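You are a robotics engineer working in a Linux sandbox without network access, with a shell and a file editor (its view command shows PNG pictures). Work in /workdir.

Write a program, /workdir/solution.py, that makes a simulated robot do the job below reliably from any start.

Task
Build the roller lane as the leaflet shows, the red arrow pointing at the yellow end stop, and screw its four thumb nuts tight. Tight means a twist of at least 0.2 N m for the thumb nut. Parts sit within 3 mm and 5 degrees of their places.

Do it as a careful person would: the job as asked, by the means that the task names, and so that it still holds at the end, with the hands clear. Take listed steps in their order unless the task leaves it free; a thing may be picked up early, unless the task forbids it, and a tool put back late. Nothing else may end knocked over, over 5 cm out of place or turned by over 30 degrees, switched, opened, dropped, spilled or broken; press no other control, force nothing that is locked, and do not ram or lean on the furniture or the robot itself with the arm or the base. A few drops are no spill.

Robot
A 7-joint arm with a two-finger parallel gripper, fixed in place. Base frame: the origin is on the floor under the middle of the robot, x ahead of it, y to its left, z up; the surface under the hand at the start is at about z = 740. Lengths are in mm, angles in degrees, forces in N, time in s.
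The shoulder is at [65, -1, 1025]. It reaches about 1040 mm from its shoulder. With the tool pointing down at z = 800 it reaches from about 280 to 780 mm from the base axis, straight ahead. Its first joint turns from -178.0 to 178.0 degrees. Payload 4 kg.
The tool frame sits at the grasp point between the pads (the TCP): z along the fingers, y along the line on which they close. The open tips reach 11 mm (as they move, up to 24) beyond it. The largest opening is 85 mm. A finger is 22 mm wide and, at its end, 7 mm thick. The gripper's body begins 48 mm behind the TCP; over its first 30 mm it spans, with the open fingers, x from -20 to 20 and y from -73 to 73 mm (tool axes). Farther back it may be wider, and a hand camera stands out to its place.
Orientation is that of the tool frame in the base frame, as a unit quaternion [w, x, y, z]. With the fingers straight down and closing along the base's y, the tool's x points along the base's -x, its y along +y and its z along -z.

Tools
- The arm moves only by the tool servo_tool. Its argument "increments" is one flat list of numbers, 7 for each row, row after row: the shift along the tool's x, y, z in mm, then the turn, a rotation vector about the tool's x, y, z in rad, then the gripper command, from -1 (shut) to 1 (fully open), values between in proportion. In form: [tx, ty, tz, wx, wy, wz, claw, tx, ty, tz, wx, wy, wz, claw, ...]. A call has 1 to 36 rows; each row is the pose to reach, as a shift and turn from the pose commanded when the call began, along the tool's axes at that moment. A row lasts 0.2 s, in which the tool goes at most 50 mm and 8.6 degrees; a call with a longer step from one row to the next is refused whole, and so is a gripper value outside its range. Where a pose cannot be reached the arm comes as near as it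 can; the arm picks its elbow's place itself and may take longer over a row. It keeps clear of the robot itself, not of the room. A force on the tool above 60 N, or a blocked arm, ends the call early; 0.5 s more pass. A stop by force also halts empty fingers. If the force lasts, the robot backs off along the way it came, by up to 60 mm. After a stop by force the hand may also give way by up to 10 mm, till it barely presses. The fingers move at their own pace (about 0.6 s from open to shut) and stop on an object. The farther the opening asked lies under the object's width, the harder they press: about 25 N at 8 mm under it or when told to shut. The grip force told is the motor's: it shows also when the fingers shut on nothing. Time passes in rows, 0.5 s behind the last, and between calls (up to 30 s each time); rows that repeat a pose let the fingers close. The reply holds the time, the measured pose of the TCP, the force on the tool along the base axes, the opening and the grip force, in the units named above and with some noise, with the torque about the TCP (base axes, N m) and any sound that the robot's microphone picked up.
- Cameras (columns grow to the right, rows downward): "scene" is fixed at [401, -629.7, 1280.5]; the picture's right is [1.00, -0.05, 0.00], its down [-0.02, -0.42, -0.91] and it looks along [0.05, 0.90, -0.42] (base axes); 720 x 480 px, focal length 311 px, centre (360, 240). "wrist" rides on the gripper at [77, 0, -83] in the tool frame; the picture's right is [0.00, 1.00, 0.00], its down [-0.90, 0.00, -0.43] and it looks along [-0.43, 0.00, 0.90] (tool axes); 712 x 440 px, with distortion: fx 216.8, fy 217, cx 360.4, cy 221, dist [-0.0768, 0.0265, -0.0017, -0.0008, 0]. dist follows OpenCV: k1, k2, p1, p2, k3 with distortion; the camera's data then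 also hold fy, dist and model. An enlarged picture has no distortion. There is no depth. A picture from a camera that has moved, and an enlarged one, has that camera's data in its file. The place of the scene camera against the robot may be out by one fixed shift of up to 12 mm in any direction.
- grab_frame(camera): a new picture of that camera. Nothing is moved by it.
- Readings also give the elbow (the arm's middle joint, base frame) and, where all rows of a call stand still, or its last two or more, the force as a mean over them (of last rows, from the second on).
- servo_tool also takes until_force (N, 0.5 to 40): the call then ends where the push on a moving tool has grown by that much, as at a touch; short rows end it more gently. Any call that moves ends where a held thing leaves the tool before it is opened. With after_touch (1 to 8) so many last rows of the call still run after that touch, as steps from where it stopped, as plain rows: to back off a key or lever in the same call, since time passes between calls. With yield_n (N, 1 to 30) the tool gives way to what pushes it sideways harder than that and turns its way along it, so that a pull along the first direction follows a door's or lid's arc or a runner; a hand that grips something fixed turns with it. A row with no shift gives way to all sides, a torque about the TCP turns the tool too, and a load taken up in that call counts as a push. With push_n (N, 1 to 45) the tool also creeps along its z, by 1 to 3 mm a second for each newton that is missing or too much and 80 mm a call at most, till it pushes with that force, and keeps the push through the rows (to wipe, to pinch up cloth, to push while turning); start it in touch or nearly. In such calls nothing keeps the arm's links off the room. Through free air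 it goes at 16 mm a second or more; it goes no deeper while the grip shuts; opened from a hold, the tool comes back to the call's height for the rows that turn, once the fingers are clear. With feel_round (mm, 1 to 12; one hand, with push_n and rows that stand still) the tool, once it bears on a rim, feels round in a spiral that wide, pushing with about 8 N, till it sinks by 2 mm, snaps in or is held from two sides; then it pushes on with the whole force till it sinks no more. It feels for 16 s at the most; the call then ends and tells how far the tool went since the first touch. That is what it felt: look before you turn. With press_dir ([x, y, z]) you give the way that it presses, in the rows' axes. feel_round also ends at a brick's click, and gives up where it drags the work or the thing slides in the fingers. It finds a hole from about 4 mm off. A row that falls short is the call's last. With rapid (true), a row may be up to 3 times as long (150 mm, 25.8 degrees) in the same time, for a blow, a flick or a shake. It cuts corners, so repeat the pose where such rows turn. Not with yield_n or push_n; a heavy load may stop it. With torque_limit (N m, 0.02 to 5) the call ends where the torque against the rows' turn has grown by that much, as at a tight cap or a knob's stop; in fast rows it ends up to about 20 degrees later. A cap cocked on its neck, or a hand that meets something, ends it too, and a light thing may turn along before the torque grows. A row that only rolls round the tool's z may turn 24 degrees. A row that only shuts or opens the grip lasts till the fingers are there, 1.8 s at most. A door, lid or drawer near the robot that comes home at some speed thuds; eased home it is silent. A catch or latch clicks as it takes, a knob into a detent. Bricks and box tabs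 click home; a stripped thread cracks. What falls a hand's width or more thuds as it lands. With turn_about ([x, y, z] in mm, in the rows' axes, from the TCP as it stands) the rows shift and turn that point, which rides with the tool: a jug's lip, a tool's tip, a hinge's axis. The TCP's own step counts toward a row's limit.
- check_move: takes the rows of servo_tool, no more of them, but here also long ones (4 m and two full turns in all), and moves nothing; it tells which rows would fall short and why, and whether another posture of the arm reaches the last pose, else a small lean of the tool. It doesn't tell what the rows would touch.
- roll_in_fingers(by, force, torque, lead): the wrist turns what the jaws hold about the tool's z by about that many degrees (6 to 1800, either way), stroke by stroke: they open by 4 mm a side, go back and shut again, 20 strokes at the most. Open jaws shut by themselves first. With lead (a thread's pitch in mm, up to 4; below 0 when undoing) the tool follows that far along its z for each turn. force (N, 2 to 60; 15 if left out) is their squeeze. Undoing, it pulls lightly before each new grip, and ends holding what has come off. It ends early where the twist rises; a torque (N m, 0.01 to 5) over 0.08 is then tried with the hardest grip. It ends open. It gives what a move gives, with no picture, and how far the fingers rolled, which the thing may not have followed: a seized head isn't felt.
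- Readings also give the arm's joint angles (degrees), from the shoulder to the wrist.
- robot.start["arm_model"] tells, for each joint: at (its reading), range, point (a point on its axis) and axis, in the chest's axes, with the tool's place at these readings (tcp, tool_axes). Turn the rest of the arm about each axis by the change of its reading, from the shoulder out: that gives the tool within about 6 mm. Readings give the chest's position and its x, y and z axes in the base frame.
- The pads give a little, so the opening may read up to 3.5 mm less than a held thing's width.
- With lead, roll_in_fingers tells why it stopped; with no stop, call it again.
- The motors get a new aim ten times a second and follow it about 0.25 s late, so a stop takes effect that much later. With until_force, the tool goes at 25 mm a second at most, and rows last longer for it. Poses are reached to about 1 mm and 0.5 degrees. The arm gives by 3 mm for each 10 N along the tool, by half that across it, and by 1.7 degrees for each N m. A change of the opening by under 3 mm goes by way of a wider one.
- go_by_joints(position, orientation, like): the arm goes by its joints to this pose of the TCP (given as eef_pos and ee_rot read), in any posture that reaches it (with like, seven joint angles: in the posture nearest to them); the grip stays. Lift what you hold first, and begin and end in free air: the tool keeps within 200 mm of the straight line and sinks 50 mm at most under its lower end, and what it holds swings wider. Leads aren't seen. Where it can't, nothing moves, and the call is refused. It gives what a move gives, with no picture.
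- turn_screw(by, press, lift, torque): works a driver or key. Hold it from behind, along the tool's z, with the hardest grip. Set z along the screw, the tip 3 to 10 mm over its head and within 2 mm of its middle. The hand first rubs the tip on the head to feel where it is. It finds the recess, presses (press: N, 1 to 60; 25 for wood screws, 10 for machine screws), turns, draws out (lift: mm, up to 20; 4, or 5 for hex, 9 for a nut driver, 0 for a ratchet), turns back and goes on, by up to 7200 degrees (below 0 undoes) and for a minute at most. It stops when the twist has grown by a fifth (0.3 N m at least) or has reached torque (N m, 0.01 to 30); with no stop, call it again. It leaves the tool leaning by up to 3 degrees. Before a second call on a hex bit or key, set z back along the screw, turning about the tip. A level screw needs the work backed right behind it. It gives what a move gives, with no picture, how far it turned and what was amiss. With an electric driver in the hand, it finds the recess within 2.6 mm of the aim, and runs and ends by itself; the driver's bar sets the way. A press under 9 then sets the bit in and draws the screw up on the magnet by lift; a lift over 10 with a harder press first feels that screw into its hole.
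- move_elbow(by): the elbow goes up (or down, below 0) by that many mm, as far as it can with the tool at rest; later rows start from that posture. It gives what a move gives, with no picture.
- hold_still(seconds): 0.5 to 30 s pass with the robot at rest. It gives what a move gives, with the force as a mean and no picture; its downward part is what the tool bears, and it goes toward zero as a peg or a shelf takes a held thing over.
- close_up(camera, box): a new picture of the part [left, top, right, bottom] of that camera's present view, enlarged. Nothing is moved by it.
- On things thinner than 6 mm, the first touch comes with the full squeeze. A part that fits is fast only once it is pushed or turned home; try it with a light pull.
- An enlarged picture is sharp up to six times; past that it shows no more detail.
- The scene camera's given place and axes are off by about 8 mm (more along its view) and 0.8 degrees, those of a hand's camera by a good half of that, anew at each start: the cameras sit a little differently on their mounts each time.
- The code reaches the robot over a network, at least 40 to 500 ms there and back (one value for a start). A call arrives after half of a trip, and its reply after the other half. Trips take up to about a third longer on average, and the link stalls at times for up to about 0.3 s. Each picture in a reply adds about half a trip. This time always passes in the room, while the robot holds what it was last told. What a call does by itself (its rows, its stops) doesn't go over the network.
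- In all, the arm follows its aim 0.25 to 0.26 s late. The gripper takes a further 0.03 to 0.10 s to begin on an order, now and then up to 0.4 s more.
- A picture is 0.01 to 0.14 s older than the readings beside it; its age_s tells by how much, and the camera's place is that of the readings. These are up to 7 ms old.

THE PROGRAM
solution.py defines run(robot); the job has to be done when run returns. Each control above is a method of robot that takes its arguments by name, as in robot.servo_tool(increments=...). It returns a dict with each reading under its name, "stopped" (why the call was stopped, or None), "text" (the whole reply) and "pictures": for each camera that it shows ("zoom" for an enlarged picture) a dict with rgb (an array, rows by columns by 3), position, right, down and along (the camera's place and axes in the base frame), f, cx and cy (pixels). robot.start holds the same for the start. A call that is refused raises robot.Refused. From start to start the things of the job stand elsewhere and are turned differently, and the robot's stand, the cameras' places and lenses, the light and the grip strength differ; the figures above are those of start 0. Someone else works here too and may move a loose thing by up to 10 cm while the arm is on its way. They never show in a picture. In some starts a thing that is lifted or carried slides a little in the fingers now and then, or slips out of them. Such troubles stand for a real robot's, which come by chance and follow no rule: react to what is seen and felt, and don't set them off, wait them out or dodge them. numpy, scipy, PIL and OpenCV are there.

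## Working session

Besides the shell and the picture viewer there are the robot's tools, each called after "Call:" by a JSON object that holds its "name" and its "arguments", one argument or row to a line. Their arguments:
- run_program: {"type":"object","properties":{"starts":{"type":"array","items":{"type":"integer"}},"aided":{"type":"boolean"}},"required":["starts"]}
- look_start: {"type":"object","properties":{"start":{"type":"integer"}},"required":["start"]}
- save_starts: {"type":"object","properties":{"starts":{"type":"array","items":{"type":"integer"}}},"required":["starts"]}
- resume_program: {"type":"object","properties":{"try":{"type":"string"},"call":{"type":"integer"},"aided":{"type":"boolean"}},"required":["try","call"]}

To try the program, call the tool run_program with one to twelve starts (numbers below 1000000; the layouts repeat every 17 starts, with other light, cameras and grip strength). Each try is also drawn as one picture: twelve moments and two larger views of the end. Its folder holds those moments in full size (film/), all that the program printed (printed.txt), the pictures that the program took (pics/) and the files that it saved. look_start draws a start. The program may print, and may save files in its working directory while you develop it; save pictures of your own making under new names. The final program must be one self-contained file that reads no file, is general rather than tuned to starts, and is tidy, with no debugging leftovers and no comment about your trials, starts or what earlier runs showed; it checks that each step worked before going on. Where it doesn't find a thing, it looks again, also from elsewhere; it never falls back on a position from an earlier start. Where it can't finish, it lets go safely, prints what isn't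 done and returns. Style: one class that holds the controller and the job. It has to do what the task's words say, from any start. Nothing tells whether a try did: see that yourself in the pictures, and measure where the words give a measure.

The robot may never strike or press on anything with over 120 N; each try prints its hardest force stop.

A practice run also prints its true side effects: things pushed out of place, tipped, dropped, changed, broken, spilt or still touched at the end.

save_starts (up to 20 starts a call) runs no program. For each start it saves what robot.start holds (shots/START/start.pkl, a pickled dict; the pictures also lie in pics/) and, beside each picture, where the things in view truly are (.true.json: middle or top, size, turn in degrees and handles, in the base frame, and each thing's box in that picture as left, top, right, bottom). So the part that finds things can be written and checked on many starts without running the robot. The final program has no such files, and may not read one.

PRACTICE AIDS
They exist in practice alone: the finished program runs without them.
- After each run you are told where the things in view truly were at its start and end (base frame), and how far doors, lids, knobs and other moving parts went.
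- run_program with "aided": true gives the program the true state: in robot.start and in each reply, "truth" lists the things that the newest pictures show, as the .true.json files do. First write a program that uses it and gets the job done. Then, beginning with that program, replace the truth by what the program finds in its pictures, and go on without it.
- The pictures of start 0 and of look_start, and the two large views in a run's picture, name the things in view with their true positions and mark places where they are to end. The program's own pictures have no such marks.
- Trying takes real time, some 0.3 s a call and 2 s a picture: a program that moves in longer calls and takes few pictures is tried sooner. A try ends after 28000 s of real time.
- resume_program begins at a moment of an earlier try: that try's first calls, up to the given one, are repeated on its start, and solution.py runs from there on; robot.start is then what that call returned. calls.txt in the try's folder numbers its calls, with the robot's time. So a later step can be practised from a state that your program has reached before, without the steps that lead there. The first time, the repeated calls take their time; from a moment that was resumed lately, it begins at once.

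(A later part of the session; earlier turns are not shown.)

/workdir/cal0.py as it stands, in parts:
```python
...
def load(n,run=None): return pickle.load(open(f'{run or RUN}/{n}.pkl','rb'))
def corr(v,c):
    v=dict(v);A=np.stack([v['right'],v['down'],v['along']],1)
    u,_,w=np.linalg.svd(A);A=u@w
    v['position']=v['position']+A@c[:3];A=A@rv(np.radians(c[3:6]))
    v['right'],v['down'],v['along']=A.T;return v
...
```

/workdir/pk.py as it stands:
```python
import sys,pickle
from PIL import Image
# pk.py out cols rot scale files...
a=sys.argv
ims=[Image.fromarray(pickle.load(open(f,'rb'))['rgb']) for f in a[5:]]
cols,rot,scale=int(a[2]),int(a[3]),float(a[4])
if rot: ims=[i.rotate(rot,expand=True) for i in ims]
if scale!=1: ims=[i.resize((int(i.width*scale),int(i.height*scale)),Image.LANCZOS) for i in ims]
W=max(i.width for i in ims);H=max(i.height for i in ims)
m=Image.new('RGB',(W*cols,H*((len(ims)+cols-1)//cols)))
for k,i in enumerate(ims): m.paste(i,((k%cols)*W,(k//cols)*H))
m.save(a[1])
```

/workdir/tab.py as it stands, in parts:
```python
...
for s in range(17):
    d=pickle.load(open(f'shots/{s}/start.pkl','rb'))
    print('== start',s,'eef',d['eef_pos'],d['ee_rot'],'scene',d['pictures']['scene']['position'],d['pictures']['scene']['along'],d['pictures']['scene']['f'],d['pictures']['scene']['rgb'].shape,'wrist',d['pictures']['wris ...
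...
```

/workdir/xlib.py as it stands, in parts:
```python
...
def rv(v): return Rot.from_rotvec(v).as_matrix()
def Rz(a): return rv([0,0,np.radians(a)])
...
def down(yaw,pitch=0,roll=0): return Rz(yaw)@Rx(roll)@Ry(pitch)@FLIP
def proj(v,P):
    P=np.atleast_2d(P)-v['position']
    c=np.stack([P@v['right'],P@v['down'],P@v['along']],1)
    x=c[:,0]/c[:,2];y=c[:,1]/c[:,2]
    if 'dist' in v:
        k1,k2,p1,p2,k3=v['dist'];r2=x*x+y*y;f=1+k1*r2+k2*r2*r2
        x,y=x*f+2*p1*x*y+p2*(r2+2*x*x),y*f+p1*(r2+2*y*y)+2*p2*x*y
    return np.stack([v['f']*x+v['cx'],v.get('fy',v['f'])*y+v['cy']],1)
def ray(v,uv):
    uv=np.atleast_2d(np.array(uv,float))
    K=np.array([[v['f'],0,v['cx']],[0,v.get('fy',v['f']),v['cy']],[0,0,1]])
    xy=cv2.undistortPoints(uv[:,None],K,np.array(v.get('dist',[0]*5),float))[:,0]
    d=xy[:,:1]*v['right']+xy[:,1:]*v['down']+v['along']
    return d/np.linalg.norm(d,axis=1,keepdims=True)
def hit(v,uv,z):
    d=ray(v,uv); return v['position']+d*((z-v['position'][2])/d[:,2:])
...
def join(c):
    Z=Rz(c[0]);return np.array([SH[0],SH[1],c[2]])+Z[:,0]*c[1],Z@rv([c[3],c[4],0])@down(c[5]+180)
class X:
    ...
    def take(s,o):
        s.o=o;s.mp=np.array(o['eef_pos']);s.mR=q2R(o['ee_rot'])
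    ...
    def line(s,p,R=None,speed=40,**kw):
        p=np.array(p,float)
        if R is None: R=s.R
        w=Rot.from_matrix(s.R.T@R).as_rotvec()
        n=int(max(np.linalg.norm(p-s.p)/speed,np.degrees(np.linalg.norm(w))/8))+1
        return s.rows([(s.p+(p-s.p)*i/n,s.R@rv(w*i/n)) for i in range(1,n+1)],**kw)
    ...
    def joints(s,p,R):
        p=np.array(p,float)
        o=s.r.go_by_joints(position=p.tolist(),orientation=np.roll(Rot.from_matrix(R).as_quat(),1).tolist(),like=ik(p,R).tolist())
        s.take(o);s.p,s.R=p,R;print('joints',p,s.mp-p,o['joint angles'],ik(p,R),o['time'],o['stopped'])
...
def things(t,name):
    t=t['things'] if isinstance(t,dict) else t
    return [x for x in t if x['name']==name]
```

```bash
cd /workdir; ls runs; for d in runs/*start17 runs/*start20 runs/*start28; do grep -E "trim|down|TRIM|^\[|none|NOT" $d/printed.txt; done
```

```text
002_start1
003_start4
004_start4
005_start4
006_start17
006_start20
006_start22
006_start23
006_start25
006_start28
006_start31
006_start33
TRIM
[535.4, 310.8, 897.0] [535.1 311.  897.1]
  trim [ 0.3 -0.4 -0.2] [0.08 0.14 0.12]
  trim [ 0.2 -0.4 -0.1] [ 0.1  -0.33 -0.5 ]
  trim [-0.5 -0.2  0.1] [0.08 0.14 0.12]
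  trim [-0.6 -0.2  0. ] [0.08 0.14 0.12]
  down [  0.8  -0.1 -16.1] [0.08 0.14 0.12]
  down [  0.1   0.9 -30.8] [0.08 0.14 0.12]
  down [  0.4   0.1 -46.3] [0.08 0.14 0.12]
TRIM
[466.0, -175.0, 894.3] [ 466.  -175.1  894.4]
  trim [-0.7  1.5 -0.4] [-0.11  0.02 -0.09]
  trim [-0.1  0.2 -0.4] [-0.11  0.02 -0.09]
  trim [-0.4  0.1  1.9] [0.41 0.27 0.5 ]
  trim [-0.9  1.3  0. ] [ 0.04 -0.36 -0.09]
  down [ -0.3   0.4 -15.1] [ 0.04 -0.36 -0.09]
  down [ -0.5   1.  -31.3] [ 0.04 -0.36 -0.09]
  down [ -0.9   1.8 -45.3] [ 0.04 -0.36 -0.09]
TRIM
[357.3, 357.0, 895.6] [356.9 357.2 895.9]
  trim [ 0.4  0.7 -0.4] [ 0.15 -0.06 -0.17]
  trim [ 0.8 -0.3  0.5] [-0.26 -0.25  0.34]
  trim [-0.5 -0.3  0.4] [-0.04  0.36 -0.17]
  trim [ 0.4  0.3 -0.7] [ 0.1   0.05 -0.17]
  down [  0.1   0.2 -15.5] [ 0.1   0.05 -0.17]
  down [  0.1   0.6 -30.1] [ 0.1   0.05 -0.17]
  down [  0.2   0.6 -46.2] [ 0.1   0.05 -0.17]
```

```bash
cd /workdir
cat xlib.py > solution.py; cat >> solution.py <<'E'
LOG=open('log.txt','w')
_p=print
def print(*a): _p(*a,file=LOG,flush=True)
def run(robot):
    x=X(robot)
    x.joints([463,16,900],down(180))
    p0,R0=x.p.copy(),x.R.copy()
    def rep(tag): print(tag,x.mp-p0,np.degrees(Rot.from_matrix(x.mR@R0.T).as_rotvec()),x.o['joint angles'])
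    for ax in range(3):
        for k in list(range(1,13)):
            x.line(p0+np.eye(3)[ax]*.3*k,R0,hold=0);rep(f'T{ax} {.3*k:.1f}')
        x.line(p0,R0);rep('Tback')
    for ax in (2,0):
        for k in range(1,11):
            x.line(p0,rv(np.eye(3)[ax]*np.radians(.15*k))@R0,hold=0);rep(f'TR{ax} {.15*k:.2f}')
        x.line(p0,R0);rep('Tback')
    for k in range(4):
        x.line(p0+[20,10,20],R0);x.line(p0,R0,hold=k*2);rep('Trep')
        o=x.r.hold_still(seconds=1);x.take(o);rep('Tstill')
E
```

```text
(no output)
```

Call:
{"name": "run_program", "arguments": {
  "starts": [4]
}}

```text
start 4: the program ran to its end; ended at 76 s after 74 calls; force stops 0; side effects: none; picture: runs/007_start4/film.png
truly, at the start (base frame, mm): lane frame middle [463.0, 16.0, 787.0], turned -89.0 degrees; steel roller middle [566.0, -335.0, 760.0], turned -17.0 degrees; steel roller middle [422.0, -291.0, 760.0], turned -17.0 degrees; brake roller middle [470.0, -306.0, 760.0], turned -17.0 degrees; steel roller middle [661.0, -365.0, 760.0], turned -17.0 degrees; steel roller middle [518.0, -321.0, 760.0], turned -17.0 degrees; brake roller middle [613.0, -350.0, 760.0], turned -17.0 degrees; end stop middle [400.0, 477.0, 775.0], turned 75.0 degrees; entry plate middle [442.0, -502.0, 759.0], turned 88.0 degrees; spacer middle [589.0, -21.0, 751.0], turned 49.0 degrees; spacer middle [346.0, -136.0, 751.0], turned 16.0 degrees; keeper strip middle [481.0, 239.0, 756.0], turned 2.0 degrees; guide rail middle [478.0, 339.0, 758.0], turned 2.0 degrees; spacer middle [319.0, 152.0, 751.0], turned -139.0 degrees; spacer middle [306.0, 97.0, 751.0], turned -49.0 degrees; keeper strip middle [479.0, 287.0, 756.0], turned 2.0 degrees
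truly, at the end (base frame, mm): lane frame middle [463.0, 16.0, 787.0], turned -89.0 degrees; steel roller middle [566.0, -335.0, 760.0], turned -17.0 degrees; steel roller middle [422.0, -291.0, 760.0], turned -17.0 degrees; brake roller middle [470.0, -306.0, 760.0], turned -17.0 degrees; steel roller middle [661.0, -365.0, 760.0], turned -17.0 degrees; steel roller middle [518.0, -321.0, 760.0], turned -17.0 degrees; brake roller middle [613.0, -350.0, 760.0], turned -17.0 degrees; end stop middle [400.0, 477.0, 775.0], turned 75.0 degrees; entry plate middle [442.0, -502.0, 759.0], turned 88.0 degrees; spacer middle [589.0, -21.0, 751.0], turned 49.0 degrees; spacer middle [346.0, -136.0, 751.0], turned 16.0 degrees; keeper strip middle [481.0, 239.0, 756.0], turned 2.0 degrees; guide rail middle [478.0, 339.0, 758.0], turned 2.0 degrees; spacer middle [319.0, 152.0, 751.0], turned -139.0 degrees; spacer middle [306.0, 97.0, 751.0], turned -49.0 degrees; keeper strip middle [479.0, 287.0, 756.0], turned 2.0 degrees
```

```bash
cd /workdir && grep ^T runs/007*/log.txt
```

```text
T0 0.3 [-1.1  0.4  0.5] [0.   0.   0.11] [2.7, 22.6, 0.8, 107.6, -0.4, 49.7, -1.6]
T0 0.6 [ 0.2  0.2 -0.8] [0.   0.   0.11] [2.7, 22.9, 0.8, 107.4, -0.4, 49.7, -1.6]
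T0 0.9 [ 1.   1.1 -0.4] [0.   0.   0.11] [2.8, 23.0, 0.8, 107.3, -0.4, 49.7, -1.7]
T0 1.2 [ 0.6  0.6 -0.3] [0.   0.   0.11] [2.7, 22.9, 0.8, 107.3, -0.4, 49.7, -1.6]
T0 1.5 [ 2.1  0.7 -0.6] [0.   0.   0.23] [2.8, 23.1, 0.8, 107.1, -0.4, 49.8, -1.6]
T0 1.8 [ 1.9  0.5 -0.5] [0.   0.   0.11] [2.7, 23.1, 0.8, 107.1, -0.4, 49.8, -1.6]
T0 2.1 [ 2.8  1.3 -0.5] [0.   0.   0.11] [2.8, 23.2, 0.8, 106.9, -0.4, 49.9, -1.7]
T0 2.4 [ 2.8 -0.4 -0.5] [0.   0.   0.11] [2.6, 23.2, 0.8, 107.0, -0.4, 49.9, -1.5]
T0 2.7 [ 2.8 -0.3 -0.4] [0.   0.   0.11] [2.6, 23.2, 0.8, 107.0, -0.4, 49.9, -1.5]
T0 3.0 [ 3.4  0.7 -0.3] [0.   0.   0.11] [2.7, 23.2, 0.8, 106.8, -0.4, 49.9, -1.6]
T0 3.3 [ 3.3  0.6 -0.4] [0.   0.   0.11] [2.7, 23.2, 0.8, 106.8, -0.4, 49.9, -1.6]
T0 3.6 [ 3.3  0.6 -0.3] [0.   0.   0.11] [2.7, 23.2, 0.8, 106.8, -0.4, 49.9, -1.6]
Tback [ 0.6  0.4 -0.2] [0.   0.   0.11] [2.7, 22.9, 0.8, 107.4, -0.4, 49.7, -1.6]
T1 0.3 [ 0.6  0.3 -0.4] [0.   0.   0.11] [2.7, 22.9, 0.8, 107.4, -0.4, 49.7, -1.6]
T1 0.6 [ 1.   1.5 -0.4] [0.   0.   0.11] [2.8, 23.0, 0.8, 107.2, -0.4, 49.8, -1.8]
T1 0.9 [ 0.9  1.4 -0.5] [0.   0.   0.11] [2.8, 23.0, 0.8, 107.2, -0.4, 49.8, -1.7]
T1 1.2 [ 0.4  1.8 -0.4] [0.   0.   0.11] [2.9, 22.9, 0.8, 107.4, -0.4, 49.7, -1.9]
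T1 1.5 [ 0.5  1.8 -0.4] [0.   0.   0.11] [2.9, 22.9, 0.8, 107.4, -0.4, 49.7, -1.9]
T1 1.8 [0.6 1.9 0.4] [0.   0.   0.11] [2.9, 22.8, 0.8, 107.3, -0.4, 49.9, -1.9]
T1 2.1 [0.6 1.8 0.3] [0.   0.   0.11] [2.9, 22.8, 0.8, 107.3, -0.4, 49.9, -1.9]
T1 2.4 [0.6 1.8 0.3] [0.   0.   0.11] [2.9, 22.8, 0.8, 107.3, -0.4, 49.9, -1.9]
T1 2.7 [1.3 2.3 0.5] [0.   0.   0.11] [3.0, 22.9, 0.8, 107.2, -0.4, 49.9, -2.0]
T1 3.0 [0.5 2.6 0.4] [0.   0.   0.11] [3.0, 22.8, 0.7, 107.3, -0.4, 49.8, -2.0]
T1 3.3 [0.5 2.6 0.1] [0.   0.   0.11] [3.0, 22.9, 0.7, 107.3, -0.4, 49.8, -2.0]
T1 3.6 [0.4 4.3 0.2] [0.   0.   0.11] [3.2, 22.9, 0.7, 107.3, -0.3, 49.8, -2.2]
Tback [ 0.   0.1 -0.2] [0.   0.   0.11] [2.7, 22.8, 0.8, 107.4, -0.4, 49.8, -1.6]
T2 0.3 [ 0.   0.2 -0.2] [0.   0.   0.11] [2.7, 22.8, 0.8, 107.4, -0.4, 49.8, -1.6]
T2 0.6 [-0.1  0.3  1.3] [0.   0.   0.11] [2.7, 22.7, 0.8, 107.3, -0.4, 49.9, -1.6]
T2 0.9 [ 0.8 -0.3  1.1] [0.   0.   0.11] [2.6, 22.8, 0.8, 107.2, -0.4, 50.0, -1.5]
T2 1.2 [ 0.7 -0.2  1.1] [0.   0.   0.11] [2.6, 22.8, 0.8, 107.2, -0.4, 50.0, -1.5]
T2 1.5 [ 0.2 -1.3  1.1] [0.   0.   0.11] [2.5, 22.7, 0.8, 107.3, -0.4, 49.9, -1.4]
T2 1.8 [ 0.2 -1.2  1.1] [0.   0.   0.11] [2.5, 22.7, 0.8, 107.3, -0.4, 50.0, -1.4]
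T2 2.1 [ 0.9 -0.4  2.1] [0.   0.   0.11] [2.6, 22.7, 0.8, 107.1, -0.4, 50.2, -1.5]
T2 2.4 [ 0.  -1.2  2.1] [0.   0.   0.11] [2.5, 22.6, 0.8, 107.2, -0.4, 50.1, -1.4]
T2 2.7 [-0.7 -0.4  2. ] [0.   0.   0.11] [2.6, 22.5, 0.8, 107.4, -0.4, 50.1, -1.5]
T2 3.0 [0.2 0.5 3.6] [0.   0.   0.11] [2.7, 22.5, 0.8, 107.1, -0.4, 50.3, -1.6]
T2 3.3 [0.  0.4 4.2] [0.   0.   0.11] [2.7, 22.4, 0.8, 107.0, -0.4, 50.5, -1.6]
T2 3.6 [-0.7 -0.5  4.2] [0.   0.   0.11] [2.6, 22.4, 0.8, 107.2, -0.4, 50.5, -1.5]
Tback [-0.5 -0.6  1.4] [0.   0.   0.11] [2.6, 22.6, 0.8, 107.4, -0.4, 50.0, -1.5]
TR2 0.15 [ 0.2 -1.   0.5] [0.   0.   0.11] [2.5, 22.8, 0.8, 107.3, -0.4, 49.9, -1.4]
TR2 0.30 [ 0.2 -1.   0.6] [0.   0.   0.11] [2.5, 22.8, 0.8, 107.4, -0.4, 49.9, -1.4]
TR2 0.45 [-0.5 -0.5  0.5] [0.   0.   0.57] [2.5, 22.7, 0.7, 107.5, -0.3, 49.8, -1.1]
TR2 0.60 [-0.4 -0.6  0.5] [0.   0.   0.57] [2.5, 22.7, 0.7, 107.5, -0.3, 49.8, -1.1]
TR2 0.75 [-0.4 -0.6  0.5] [0.   0.   0.57] [2.5, 22.7, 0.7, 107.5, -0.3, 49.8, -1.1]
TR2 0.90 [-0.4 -0.6  0.5] [0.   0.   0.57] [2.5, 22.7, 0.7, 107.5, -0.3, 49.8, -1.1]
TR2 1.05 [-0.4 -0.6  0.5] [0.   0.   1.15] [2.4, 22.7, 0.5, 107.5, -0.3, 49.8, -0.7]
TR2 1.20 [-0.5 -0.5 -0.6] [0.   0.   1.15] [2.4, 22.8, 0.5, 107.6, -0.3, 49.6, -0.7]
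TR2 1.35 [-0.6 -0.4  0.5] [0.   0.   1.15] [2.4, 22.7, 0.5, 107.5, -0.3, 49.8, -0.7]
TR2 1.50 [0.  0.3 0.4] [0.  0.  1.6] [2.5, 22.8, 0.4, 107.4, -0.2, 49.8, -0.3]
Tback [-0.9 -0.5  1. ] [ 0.    0.   -0.11] [2.6, 22.6, 0.9, 107.5, -0.4, 49.9, -1.7]
TR0 0.15 [-0.3  0.2  0.8] [ 0.    0.   -0.11] [2.7, 22.8, 0.8, 107.4, -0.4, 49.9, -1.8]
TR0 0.30 [ 0.5 -0.5  0.9] [ 0.    0.   -0.11] [2.6, 22.8, 0.8, 107.2, -0.4, 50.0, -1.7]
TR0 0.45 [ 0.  -0.9  0.2] [ 0.34 -0.    0.  ] [2.1, 22.8, 0.6, 107.4, -0.9, 49.8, -1.0]
TR0 0.60 [-0.1  0.6  0.4] [ 0.34 -0.    0.  ] [2.3, 22.8, 0.6, 107.4, -0.8, 49.8, -1.2]
TR0 0.75 [-0.1  0.5  0.4] [ 0.34 -0.    0.  ] [2.3, 22.8, 0.6, 107.4, -0.8, 49.8, -1.2]
TR0 0.90 [ 0.5  0.3 -0.7] [ 0.92 -0.    0.  ] [1.7, 23.0, 0.4, 107.4, -1.4, 49.7, -0.5]
TR0 1.05 [ 0.   0.2 -0.7] [ 0.92 -0.    0.  ] [1.8, 22.9, 0.4, 107.4, -1.3, 49.7, -0.5]
TR0 1.20 [ 0.   0.2 -0.7] [ 0.92 -0.    0.  ] [1.8, 22.9, 0.4, 107.4, -1.3, 49.7, -0.5]
TR0 1.35 [ 1.  -0.4 -0.5] [ 1.26 -0.    0.  ] [1.2, 23.0, 0.2, 107.2, -1.8, 49.8, 0.3]
TR0 1.50 [ 0.5  0.  -0.2] [ 1.26 -0.    0.11] [1.2, 22.9, 0.2, 107.3, -1.8, 49.8, 0.2]
Tback [ 0.1 -0.8  0. ] [-0.11  0.    0.  ] [2.7, 22.8, 0.9, 107.4, -0.3, 49.7, -1.7]
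Trep [-0.2 -1.6 -1.3] [-0.11 -0.11  0.  ] [2.5, 22.9, 0.8, 107.6, -0.3, 49.4, -1.5]
Tstill [-0.2 -1.5 -2.2] [-0.11  0.    0.  ] [2.6, 23.0, 0.8, 107.7, -0.3, 49.3, -1.6]
Trep [ 0.4 -1.9 -1.2] [-0.11  0.    0.  ] [2.5, 22.9, 0.8, 107.5, -0.3, 49.6, -1.5]
Tstill [ 0.4 -1.9 -1.3] [-0.11  0.    0.  ] [2.5, 23.0, 0.8, 107.4, -0.3, 49.6, -1.5]
Trep [-1.4 -1.9 -2.8] [-0.11  0.    0.  ] [2.5, 22.9, 0.8, 108.0, -0.3, 49.1, -1.5]
Tstill [-1.4 -1.9 -2.8] [-0.11  0.    0.  ] [2.5, 22.9, 0.8, 108.0, -0.3, 49.1, -1.5]
Trep [-0.6 -1.5 -1.9] [-0.11  0.    0.  ] [2.6, 22.9, 0.8, 107.7, -0.3, 49.4, -1.6]
Tstill [-0.6 -1.5 -1.8] [-0.11  0.    0.  ] [2.6, 22.9, 0.8, 107.7, -0.3, 49.4, -1.6]
```

```bash
cd /workdir
R=runs/006_start; python3 pk.py pics/m.png 4 0 0.62 ${R}25/{sf0,sf1,sn1,so2}.pkl ${R}28/{sf1,sf2,sn1,so2}.pkl ${R}31/{sf2,sf3,sn2,so4}.pkl ${R}33/{sf1,sn1,so1,so2}.pkl ${R}22/{sf0,sn1,so2,so3}.pkl
```

```text
(no output)
```

View /workdir/pics/m.png

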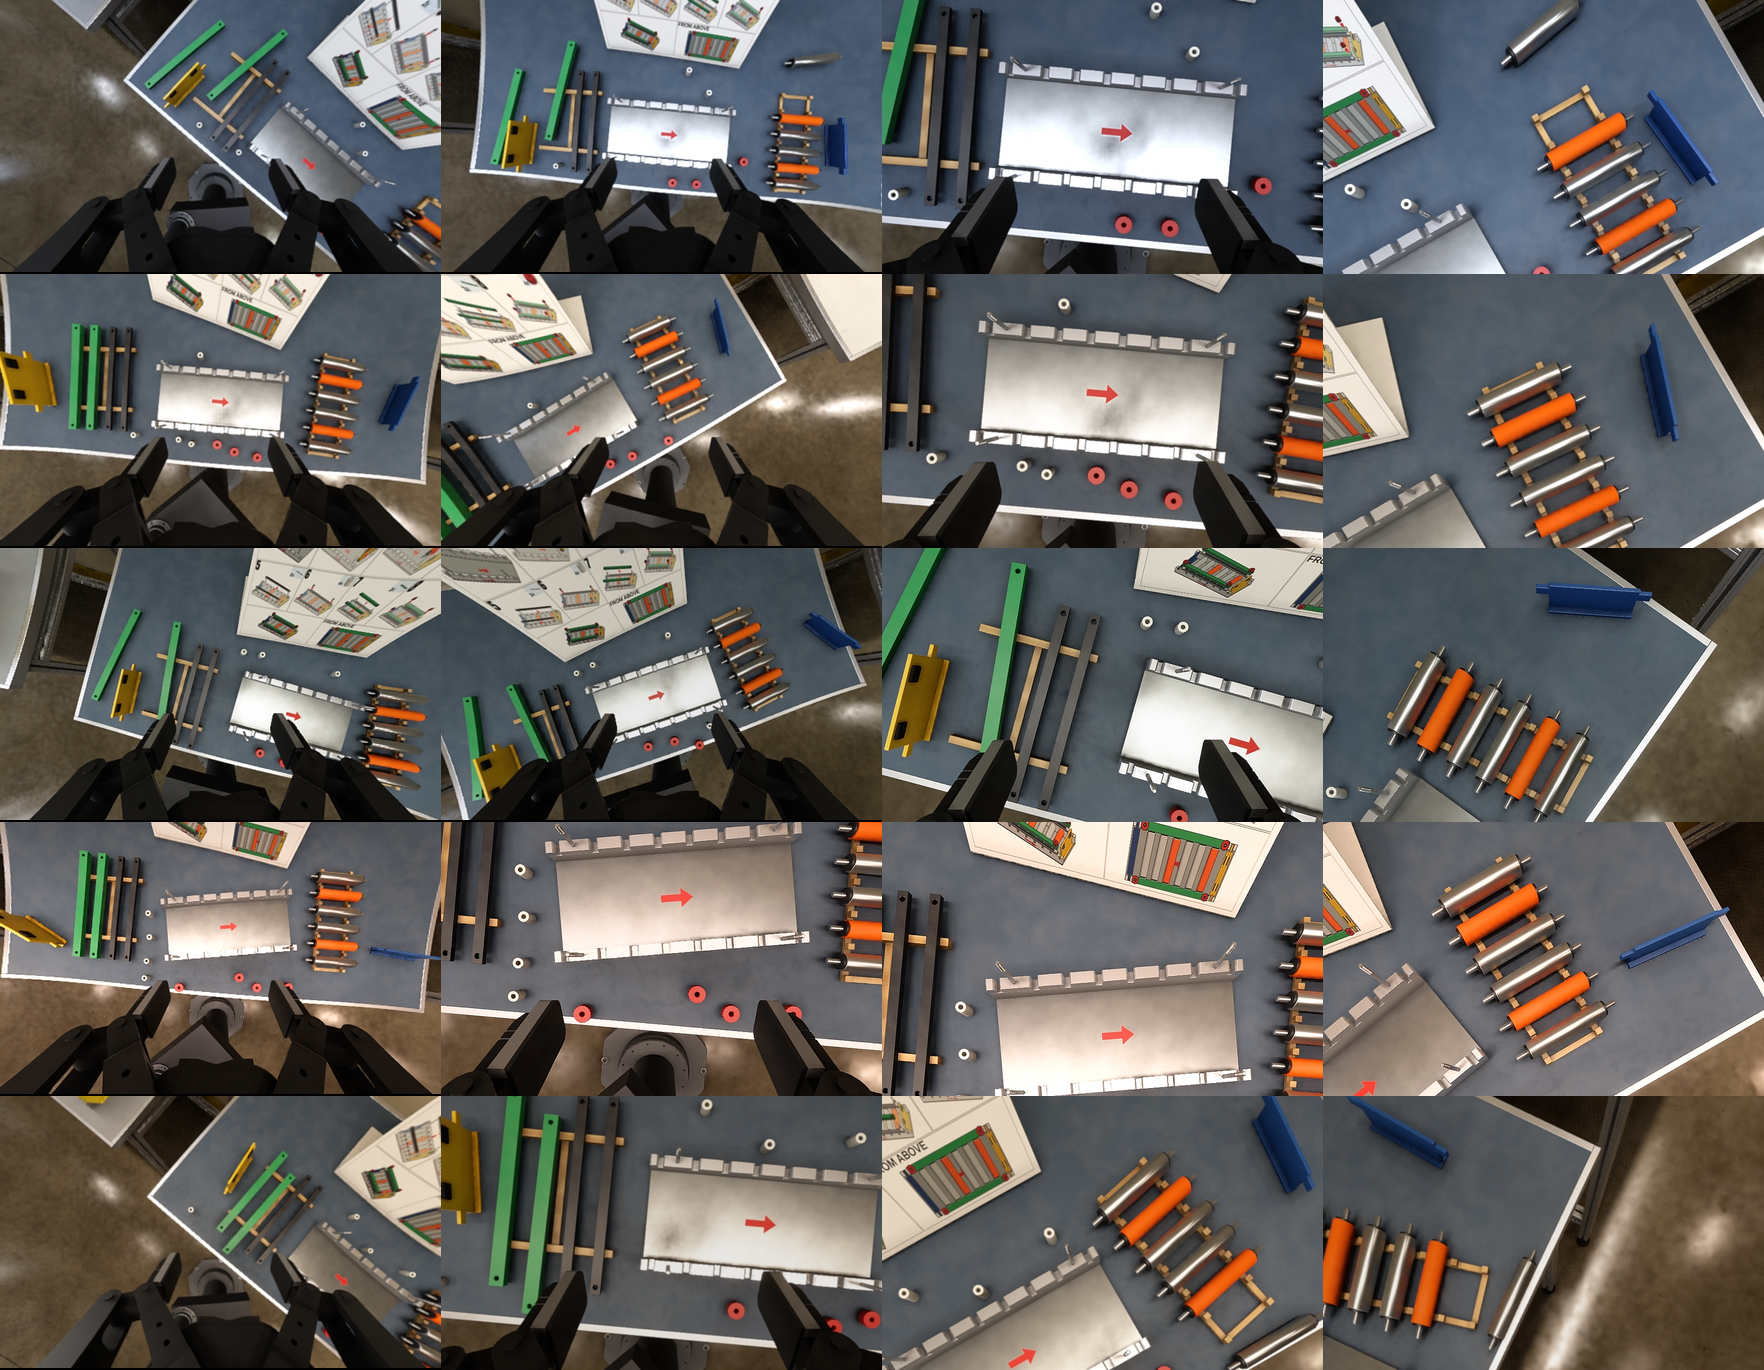

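```bash
cd /workdir && cat > col.py <<'E'
from cal0 import *
import json
S=[17,20,22,23,25,28,31,33]
def patch(v,P,r=2):
    u,w=np.round(proj(v,P)[0]).astype(int);return np.median(v['rgb'][w-r:w+r+1,u-r:u+r+1].reshape(-1,3),0)
def table(v):
    L=np.log(cv2.blur(v['rgb'],(5,5)).reshape(-1,3)[::7]+8.);a=L[:,0]-L[:,1];b=L[:,2]-L[:,1]
    m=(L[:,1]>3.6)&(L[:,1]<5.1)&(b-a>.05)
    H,ea,eb=np.histogram2d(a[m],b[m],40,[[-.8,.4],[-.4,.8]]);H=cv2.GaussianBlur(H,(0,0),1)
    i,j=np.unravel_index(H.argmax(),H.shape);k=m&(abs(a-ea[i]-.015)<.05)&(abs(b-eb[j]-.015)<.05)
    return np.median(L[k],0)
for s in S:
    run=f'runs/006_start{s}';out=[];tb=[]
    for n,nm,j,dz,dx in (('end0','end stop',0,35,0),('ent0','entry plate',0,20,0),('gui0','guide rail',0,6,0),('kee0','keeper strip',0,4,0),('bra0','brake roller',0,14,0),('ste0','steel roller',0,14,0),('spa0','spacer',0,11,6),('cal0','lane frame',0,-41,0)):
        v=load(n,run);t=things(v['truth'],nm)[j];T=table(load('sn2',run))
        if n!='cal0':t2=table(v);tb.append(f'{np.exp(t2[1]):.0f}/{t2[0]-t2[1]:.2f}/{t2[2]-t2[1]:.2f}')
        P=np.array(t['centre'])+[0,0,dz];u,w=np.round(proj(v,P)[0]).astype(int)
        px=np.log(v['rgb'][w-25:w+26,u-25:u+26].reshape(-1,3)+8.)-T;a=px[:,0]-px[:,1];b=px[:,2]-px[:,1]
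        key={'end0':-b,'ent0':b,'gui0':-a,'kee0':a,'bra0':a,'ste0':px[:,1],'spa0':px[:,1],'cal0':a}[n]
        c=np.median(px[key>=np.percentile(key,75)],0);out.append(f'{n[:3]} {c[1]:.1f},{c[0]-c[1]:.2f},{c[2]-c[1]:.2f}')
    print(s,' | '.join(out));print('    ',' '.join(tb))
def tri(obs):
    A=np.zeros((3,3));b=np.zeros(3)
    for v,uv in obs:
        d=ray(v,uv)[0];M=np.eye(3)-np.outer(d,d);A+=M;b+=M@v['position']
    return np.linalg.solve(A,b)
sc=lambda s:pickle.load(open(f'shots/{s}/start.pkl','rb'))['pictures']['scene']
print('pole foot',tri([(sc(12),(403,135)),(sc(13),(1018-720,115)),(sc(6),(541,250)),(sc(1),(903-720,258)),(sc(8),(1906-1440,157))]))
print('pole high',[hit(sc(s),uv,z)[0] for s,uv in ((12,(402,60)),(6,(700,200)),(1,(20,10))) for z in (1000,1200)])
# leaflet corners: bottom corners on the table, and top corners at the same lateral place
for s,bl,br,tl in ((2,(228,175),(346,212),(236,73)),(4,(311,104),(380,205),(347,30)),(14,(287,127),(378,175),(310,16)),(15,(381,241),(463,190),(349,146)),(10,(359,269),(447,222),(324,178))):
    v=sc(s);a,b=hit(v,[bl,br],740);e=(b-a)/np.linalg.norm(b-a);d=ray(v,tl)[0];t=((a-v['position'])@e)/(d@e);T=v['position']+t*d
    F=things(json.load(open(f'shots/{s}/pics/000_scene.true.json')),'lane frame')[0];Q=Rz(F['yaw'])
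    print(s,a,b,np.linalg.norm(b-a).round(),'top',T-a,'in frame',Q.T@(a-F['centre']),Q.T@(b-F['centre']))
E
python3 col.py
```

```text
17 end 0.2,0.41,-1.29 | ent -0.8,-0.38,0.47 | gui 0.6,-0.41,-0.48 | kee -0.0,0.14,-0.12 | bra -0.6,1.15,-1.62 | ste 0.5,0.12,-0.13 | spa 0.8,0.12,-0.16 | cal -0.5,1.20,-0.18
     105/-0.09/0.07 100/-0.09/0.09 104/-0.10/0.09 91/-0.10/0.08 89/-0.11/0.10 99/-0.11/0.10 91/-0.07/0.08
20 end 0.2,0.42,-1.50 | ent -1.0,-0.42,0.54 | gui 0.5,-0.43,-0.49 | kee -0.1,0.14,-0.12 | bra -0.5,1.14,-1.68 | ste 0.2,0.14,-0.14 | spa 0.8,0.14,-0.15 | cal -0.6,1.29,-0.21
     96/-0.02/0.06 90/-0.02/0.05 95/-0.03/0.06 95/-0.03/0.06 94/-0.04/0.06 86/-0.05/0.06 95/-0.01/0.05
22 end 0.6,0.32,-1.18 | ent -1.0,-0.60,0.56 | gui 0.6,-0.41,-0.49 | kee 0.0,0.14,-0.14 | bra -0.4,1.14,-1.67 | ste 0.6,0.12,-0.13 | spa 0.8,0.11,-0.16 | cal -0.5,1.17,-0.21
     99/-0.05/0.04 95/-0.04/0.03 98/-0.05/0.04 85/-0.05/0.02 91/-0.06/0.03 92/-0.06/0.04 85/-0.05/0.03
23 end 0.7,0.33,-1.27 | ent -0.6,-0.52,0.47 | gui 0.5,-0.47,-0.51 | kee -0.1,0.13,-0.11 | bra -0.4,1.13,-1.70 | ste 0.5,0.13,-0.13 | spa 0.8,0.15,-0.17 | cal -0.4,1.17,-0.18
     110/-0.11/0.08 87/-0.10/0.07 91/-0.09/0.06 92/-0.09/0.07 88/-0.11/0.07 87/-0.11/0.08 98/-0.07/0.08
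25 end 0.2,0.41,-1.37 | ent -0.4,-0.09,0.25 | gui 0.5,-0.33,-0.44 | kee 0.0,0.14,-0.11 | bra -0.6,1.17,-1.57 | ste 0.4,0.15,-0.15 | spa 0.8,0.15,-0.18 | cal -0.5,1.18,-0.16
     100/-0.16/0.18 102/-0.16/0.18 99/-0.18/0.18 103/-0.18/0.20 96/-0.18/0.19 92/-0.18/0.19 100/-0.15/0.18
28 end 0.0,0.40,-1.49 | ent -0.2,-0.06,0.20 | gui 0.4,-0.42,-0.47 | kee -0.1,0.13,-0.11 | bra -0.4,1.10,-1.68 | ste 0.4,0.11,-0.13 | spa 0.5,0.14,-0.16 | cal -0.4,1.16,-0.18
     97/-0.07/0.07 87/-0.07/0.07 90/-0.09/0.09 87/-0.10/0.09 95/-0.09/0.07 98/-0.10/0.08 72/-0.07/0.07
31 end 0.0,0.42,-1.65 | ent -0.7,-0.49,0.53 | gui -0.6,-0.98,-0.87 | kee -0.0,0.14,-0.13 | bra -0.4,1.13,-1.56 | ste 0.6,0.13,-0.12 | spa 0.8,0.14,-0.15 | cal -0.4,1.17,-0.17
     97/-0.12/0.06 90/-0.13/0.09 89/-0.12/0.08 88/-0.13/0.08 88/-0.12/0.08 86/-0.14/0.09 79/-0.11/0.06
33 end 0.2,0.40,-1.33 | ent -0.9,-0.16,0.34 | gui 0.5,-0.34,-0.44 | kee 0.1,0.13,-0.13 | bra -0.3,1.05,-1.77 | ste 0.6,0.10,-0.13 | spa 0.8,0.09,-0.15 | cal -0.5,1.10,-0.18
     109/-0.03/0.05 113/-0.02/0.05 102/-0.03/0.05 103/-0.03/0.05 109/-0.02/0.06 107/-0.03/0.05 97/0.00/0.05
pole foot [-57.5  179.08 735.97]
pole high [array([  -9.08,  175.93, 1000.  ]), array([ 179.49,  393.58, 1200.  ]), array([-114.76,   65.23, 1000.  ]), array([  43.36,  336.65, 1200.  ]), array([-562.41, 3297.81, 1000.  ]), array([-276.36, 1485.56, 1200.  ])]
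2 [729.19 -14.35 740.  ] [ 654.95 -442.03  740.  ] 434.0 top [151.42 -26.28 260.75] in frame [-134.29  263.44  -47.  ] [278.9 130.4 -47. ]
4 [838.48 428.92 740.  ] [ 642.77 -123.24  740.  ] 586.0 top [143.75 -50.95 216.16] in frame [-406.31  382.62  -47.  ] [142.36 177.32 -47.  ]
14 [620.27  83.47 740.  ] [ 664.02 -304.55  740.  ] 390.0 top [182.9   20.62 256.91] in frame [-204.36  163.73  -47.  ] [182.83 214.25 -47.  ]
15 [676.86 193.73 740.  ] [ 750.48 -218.82  740.  ] 419.0 top [141.42  25.23 259.73] in frame [-179.94  226.28  -47.  ] [234.92 285.46 -47.  ]
10 [626.02 174.62 740.  ] [ 668.01 -206.52  740.  ] 383.0 top [167.25  18.42 230.5 ] in frame [-224.88  158.97  -47.  ] [156.94 194.3  -47.  ]
```

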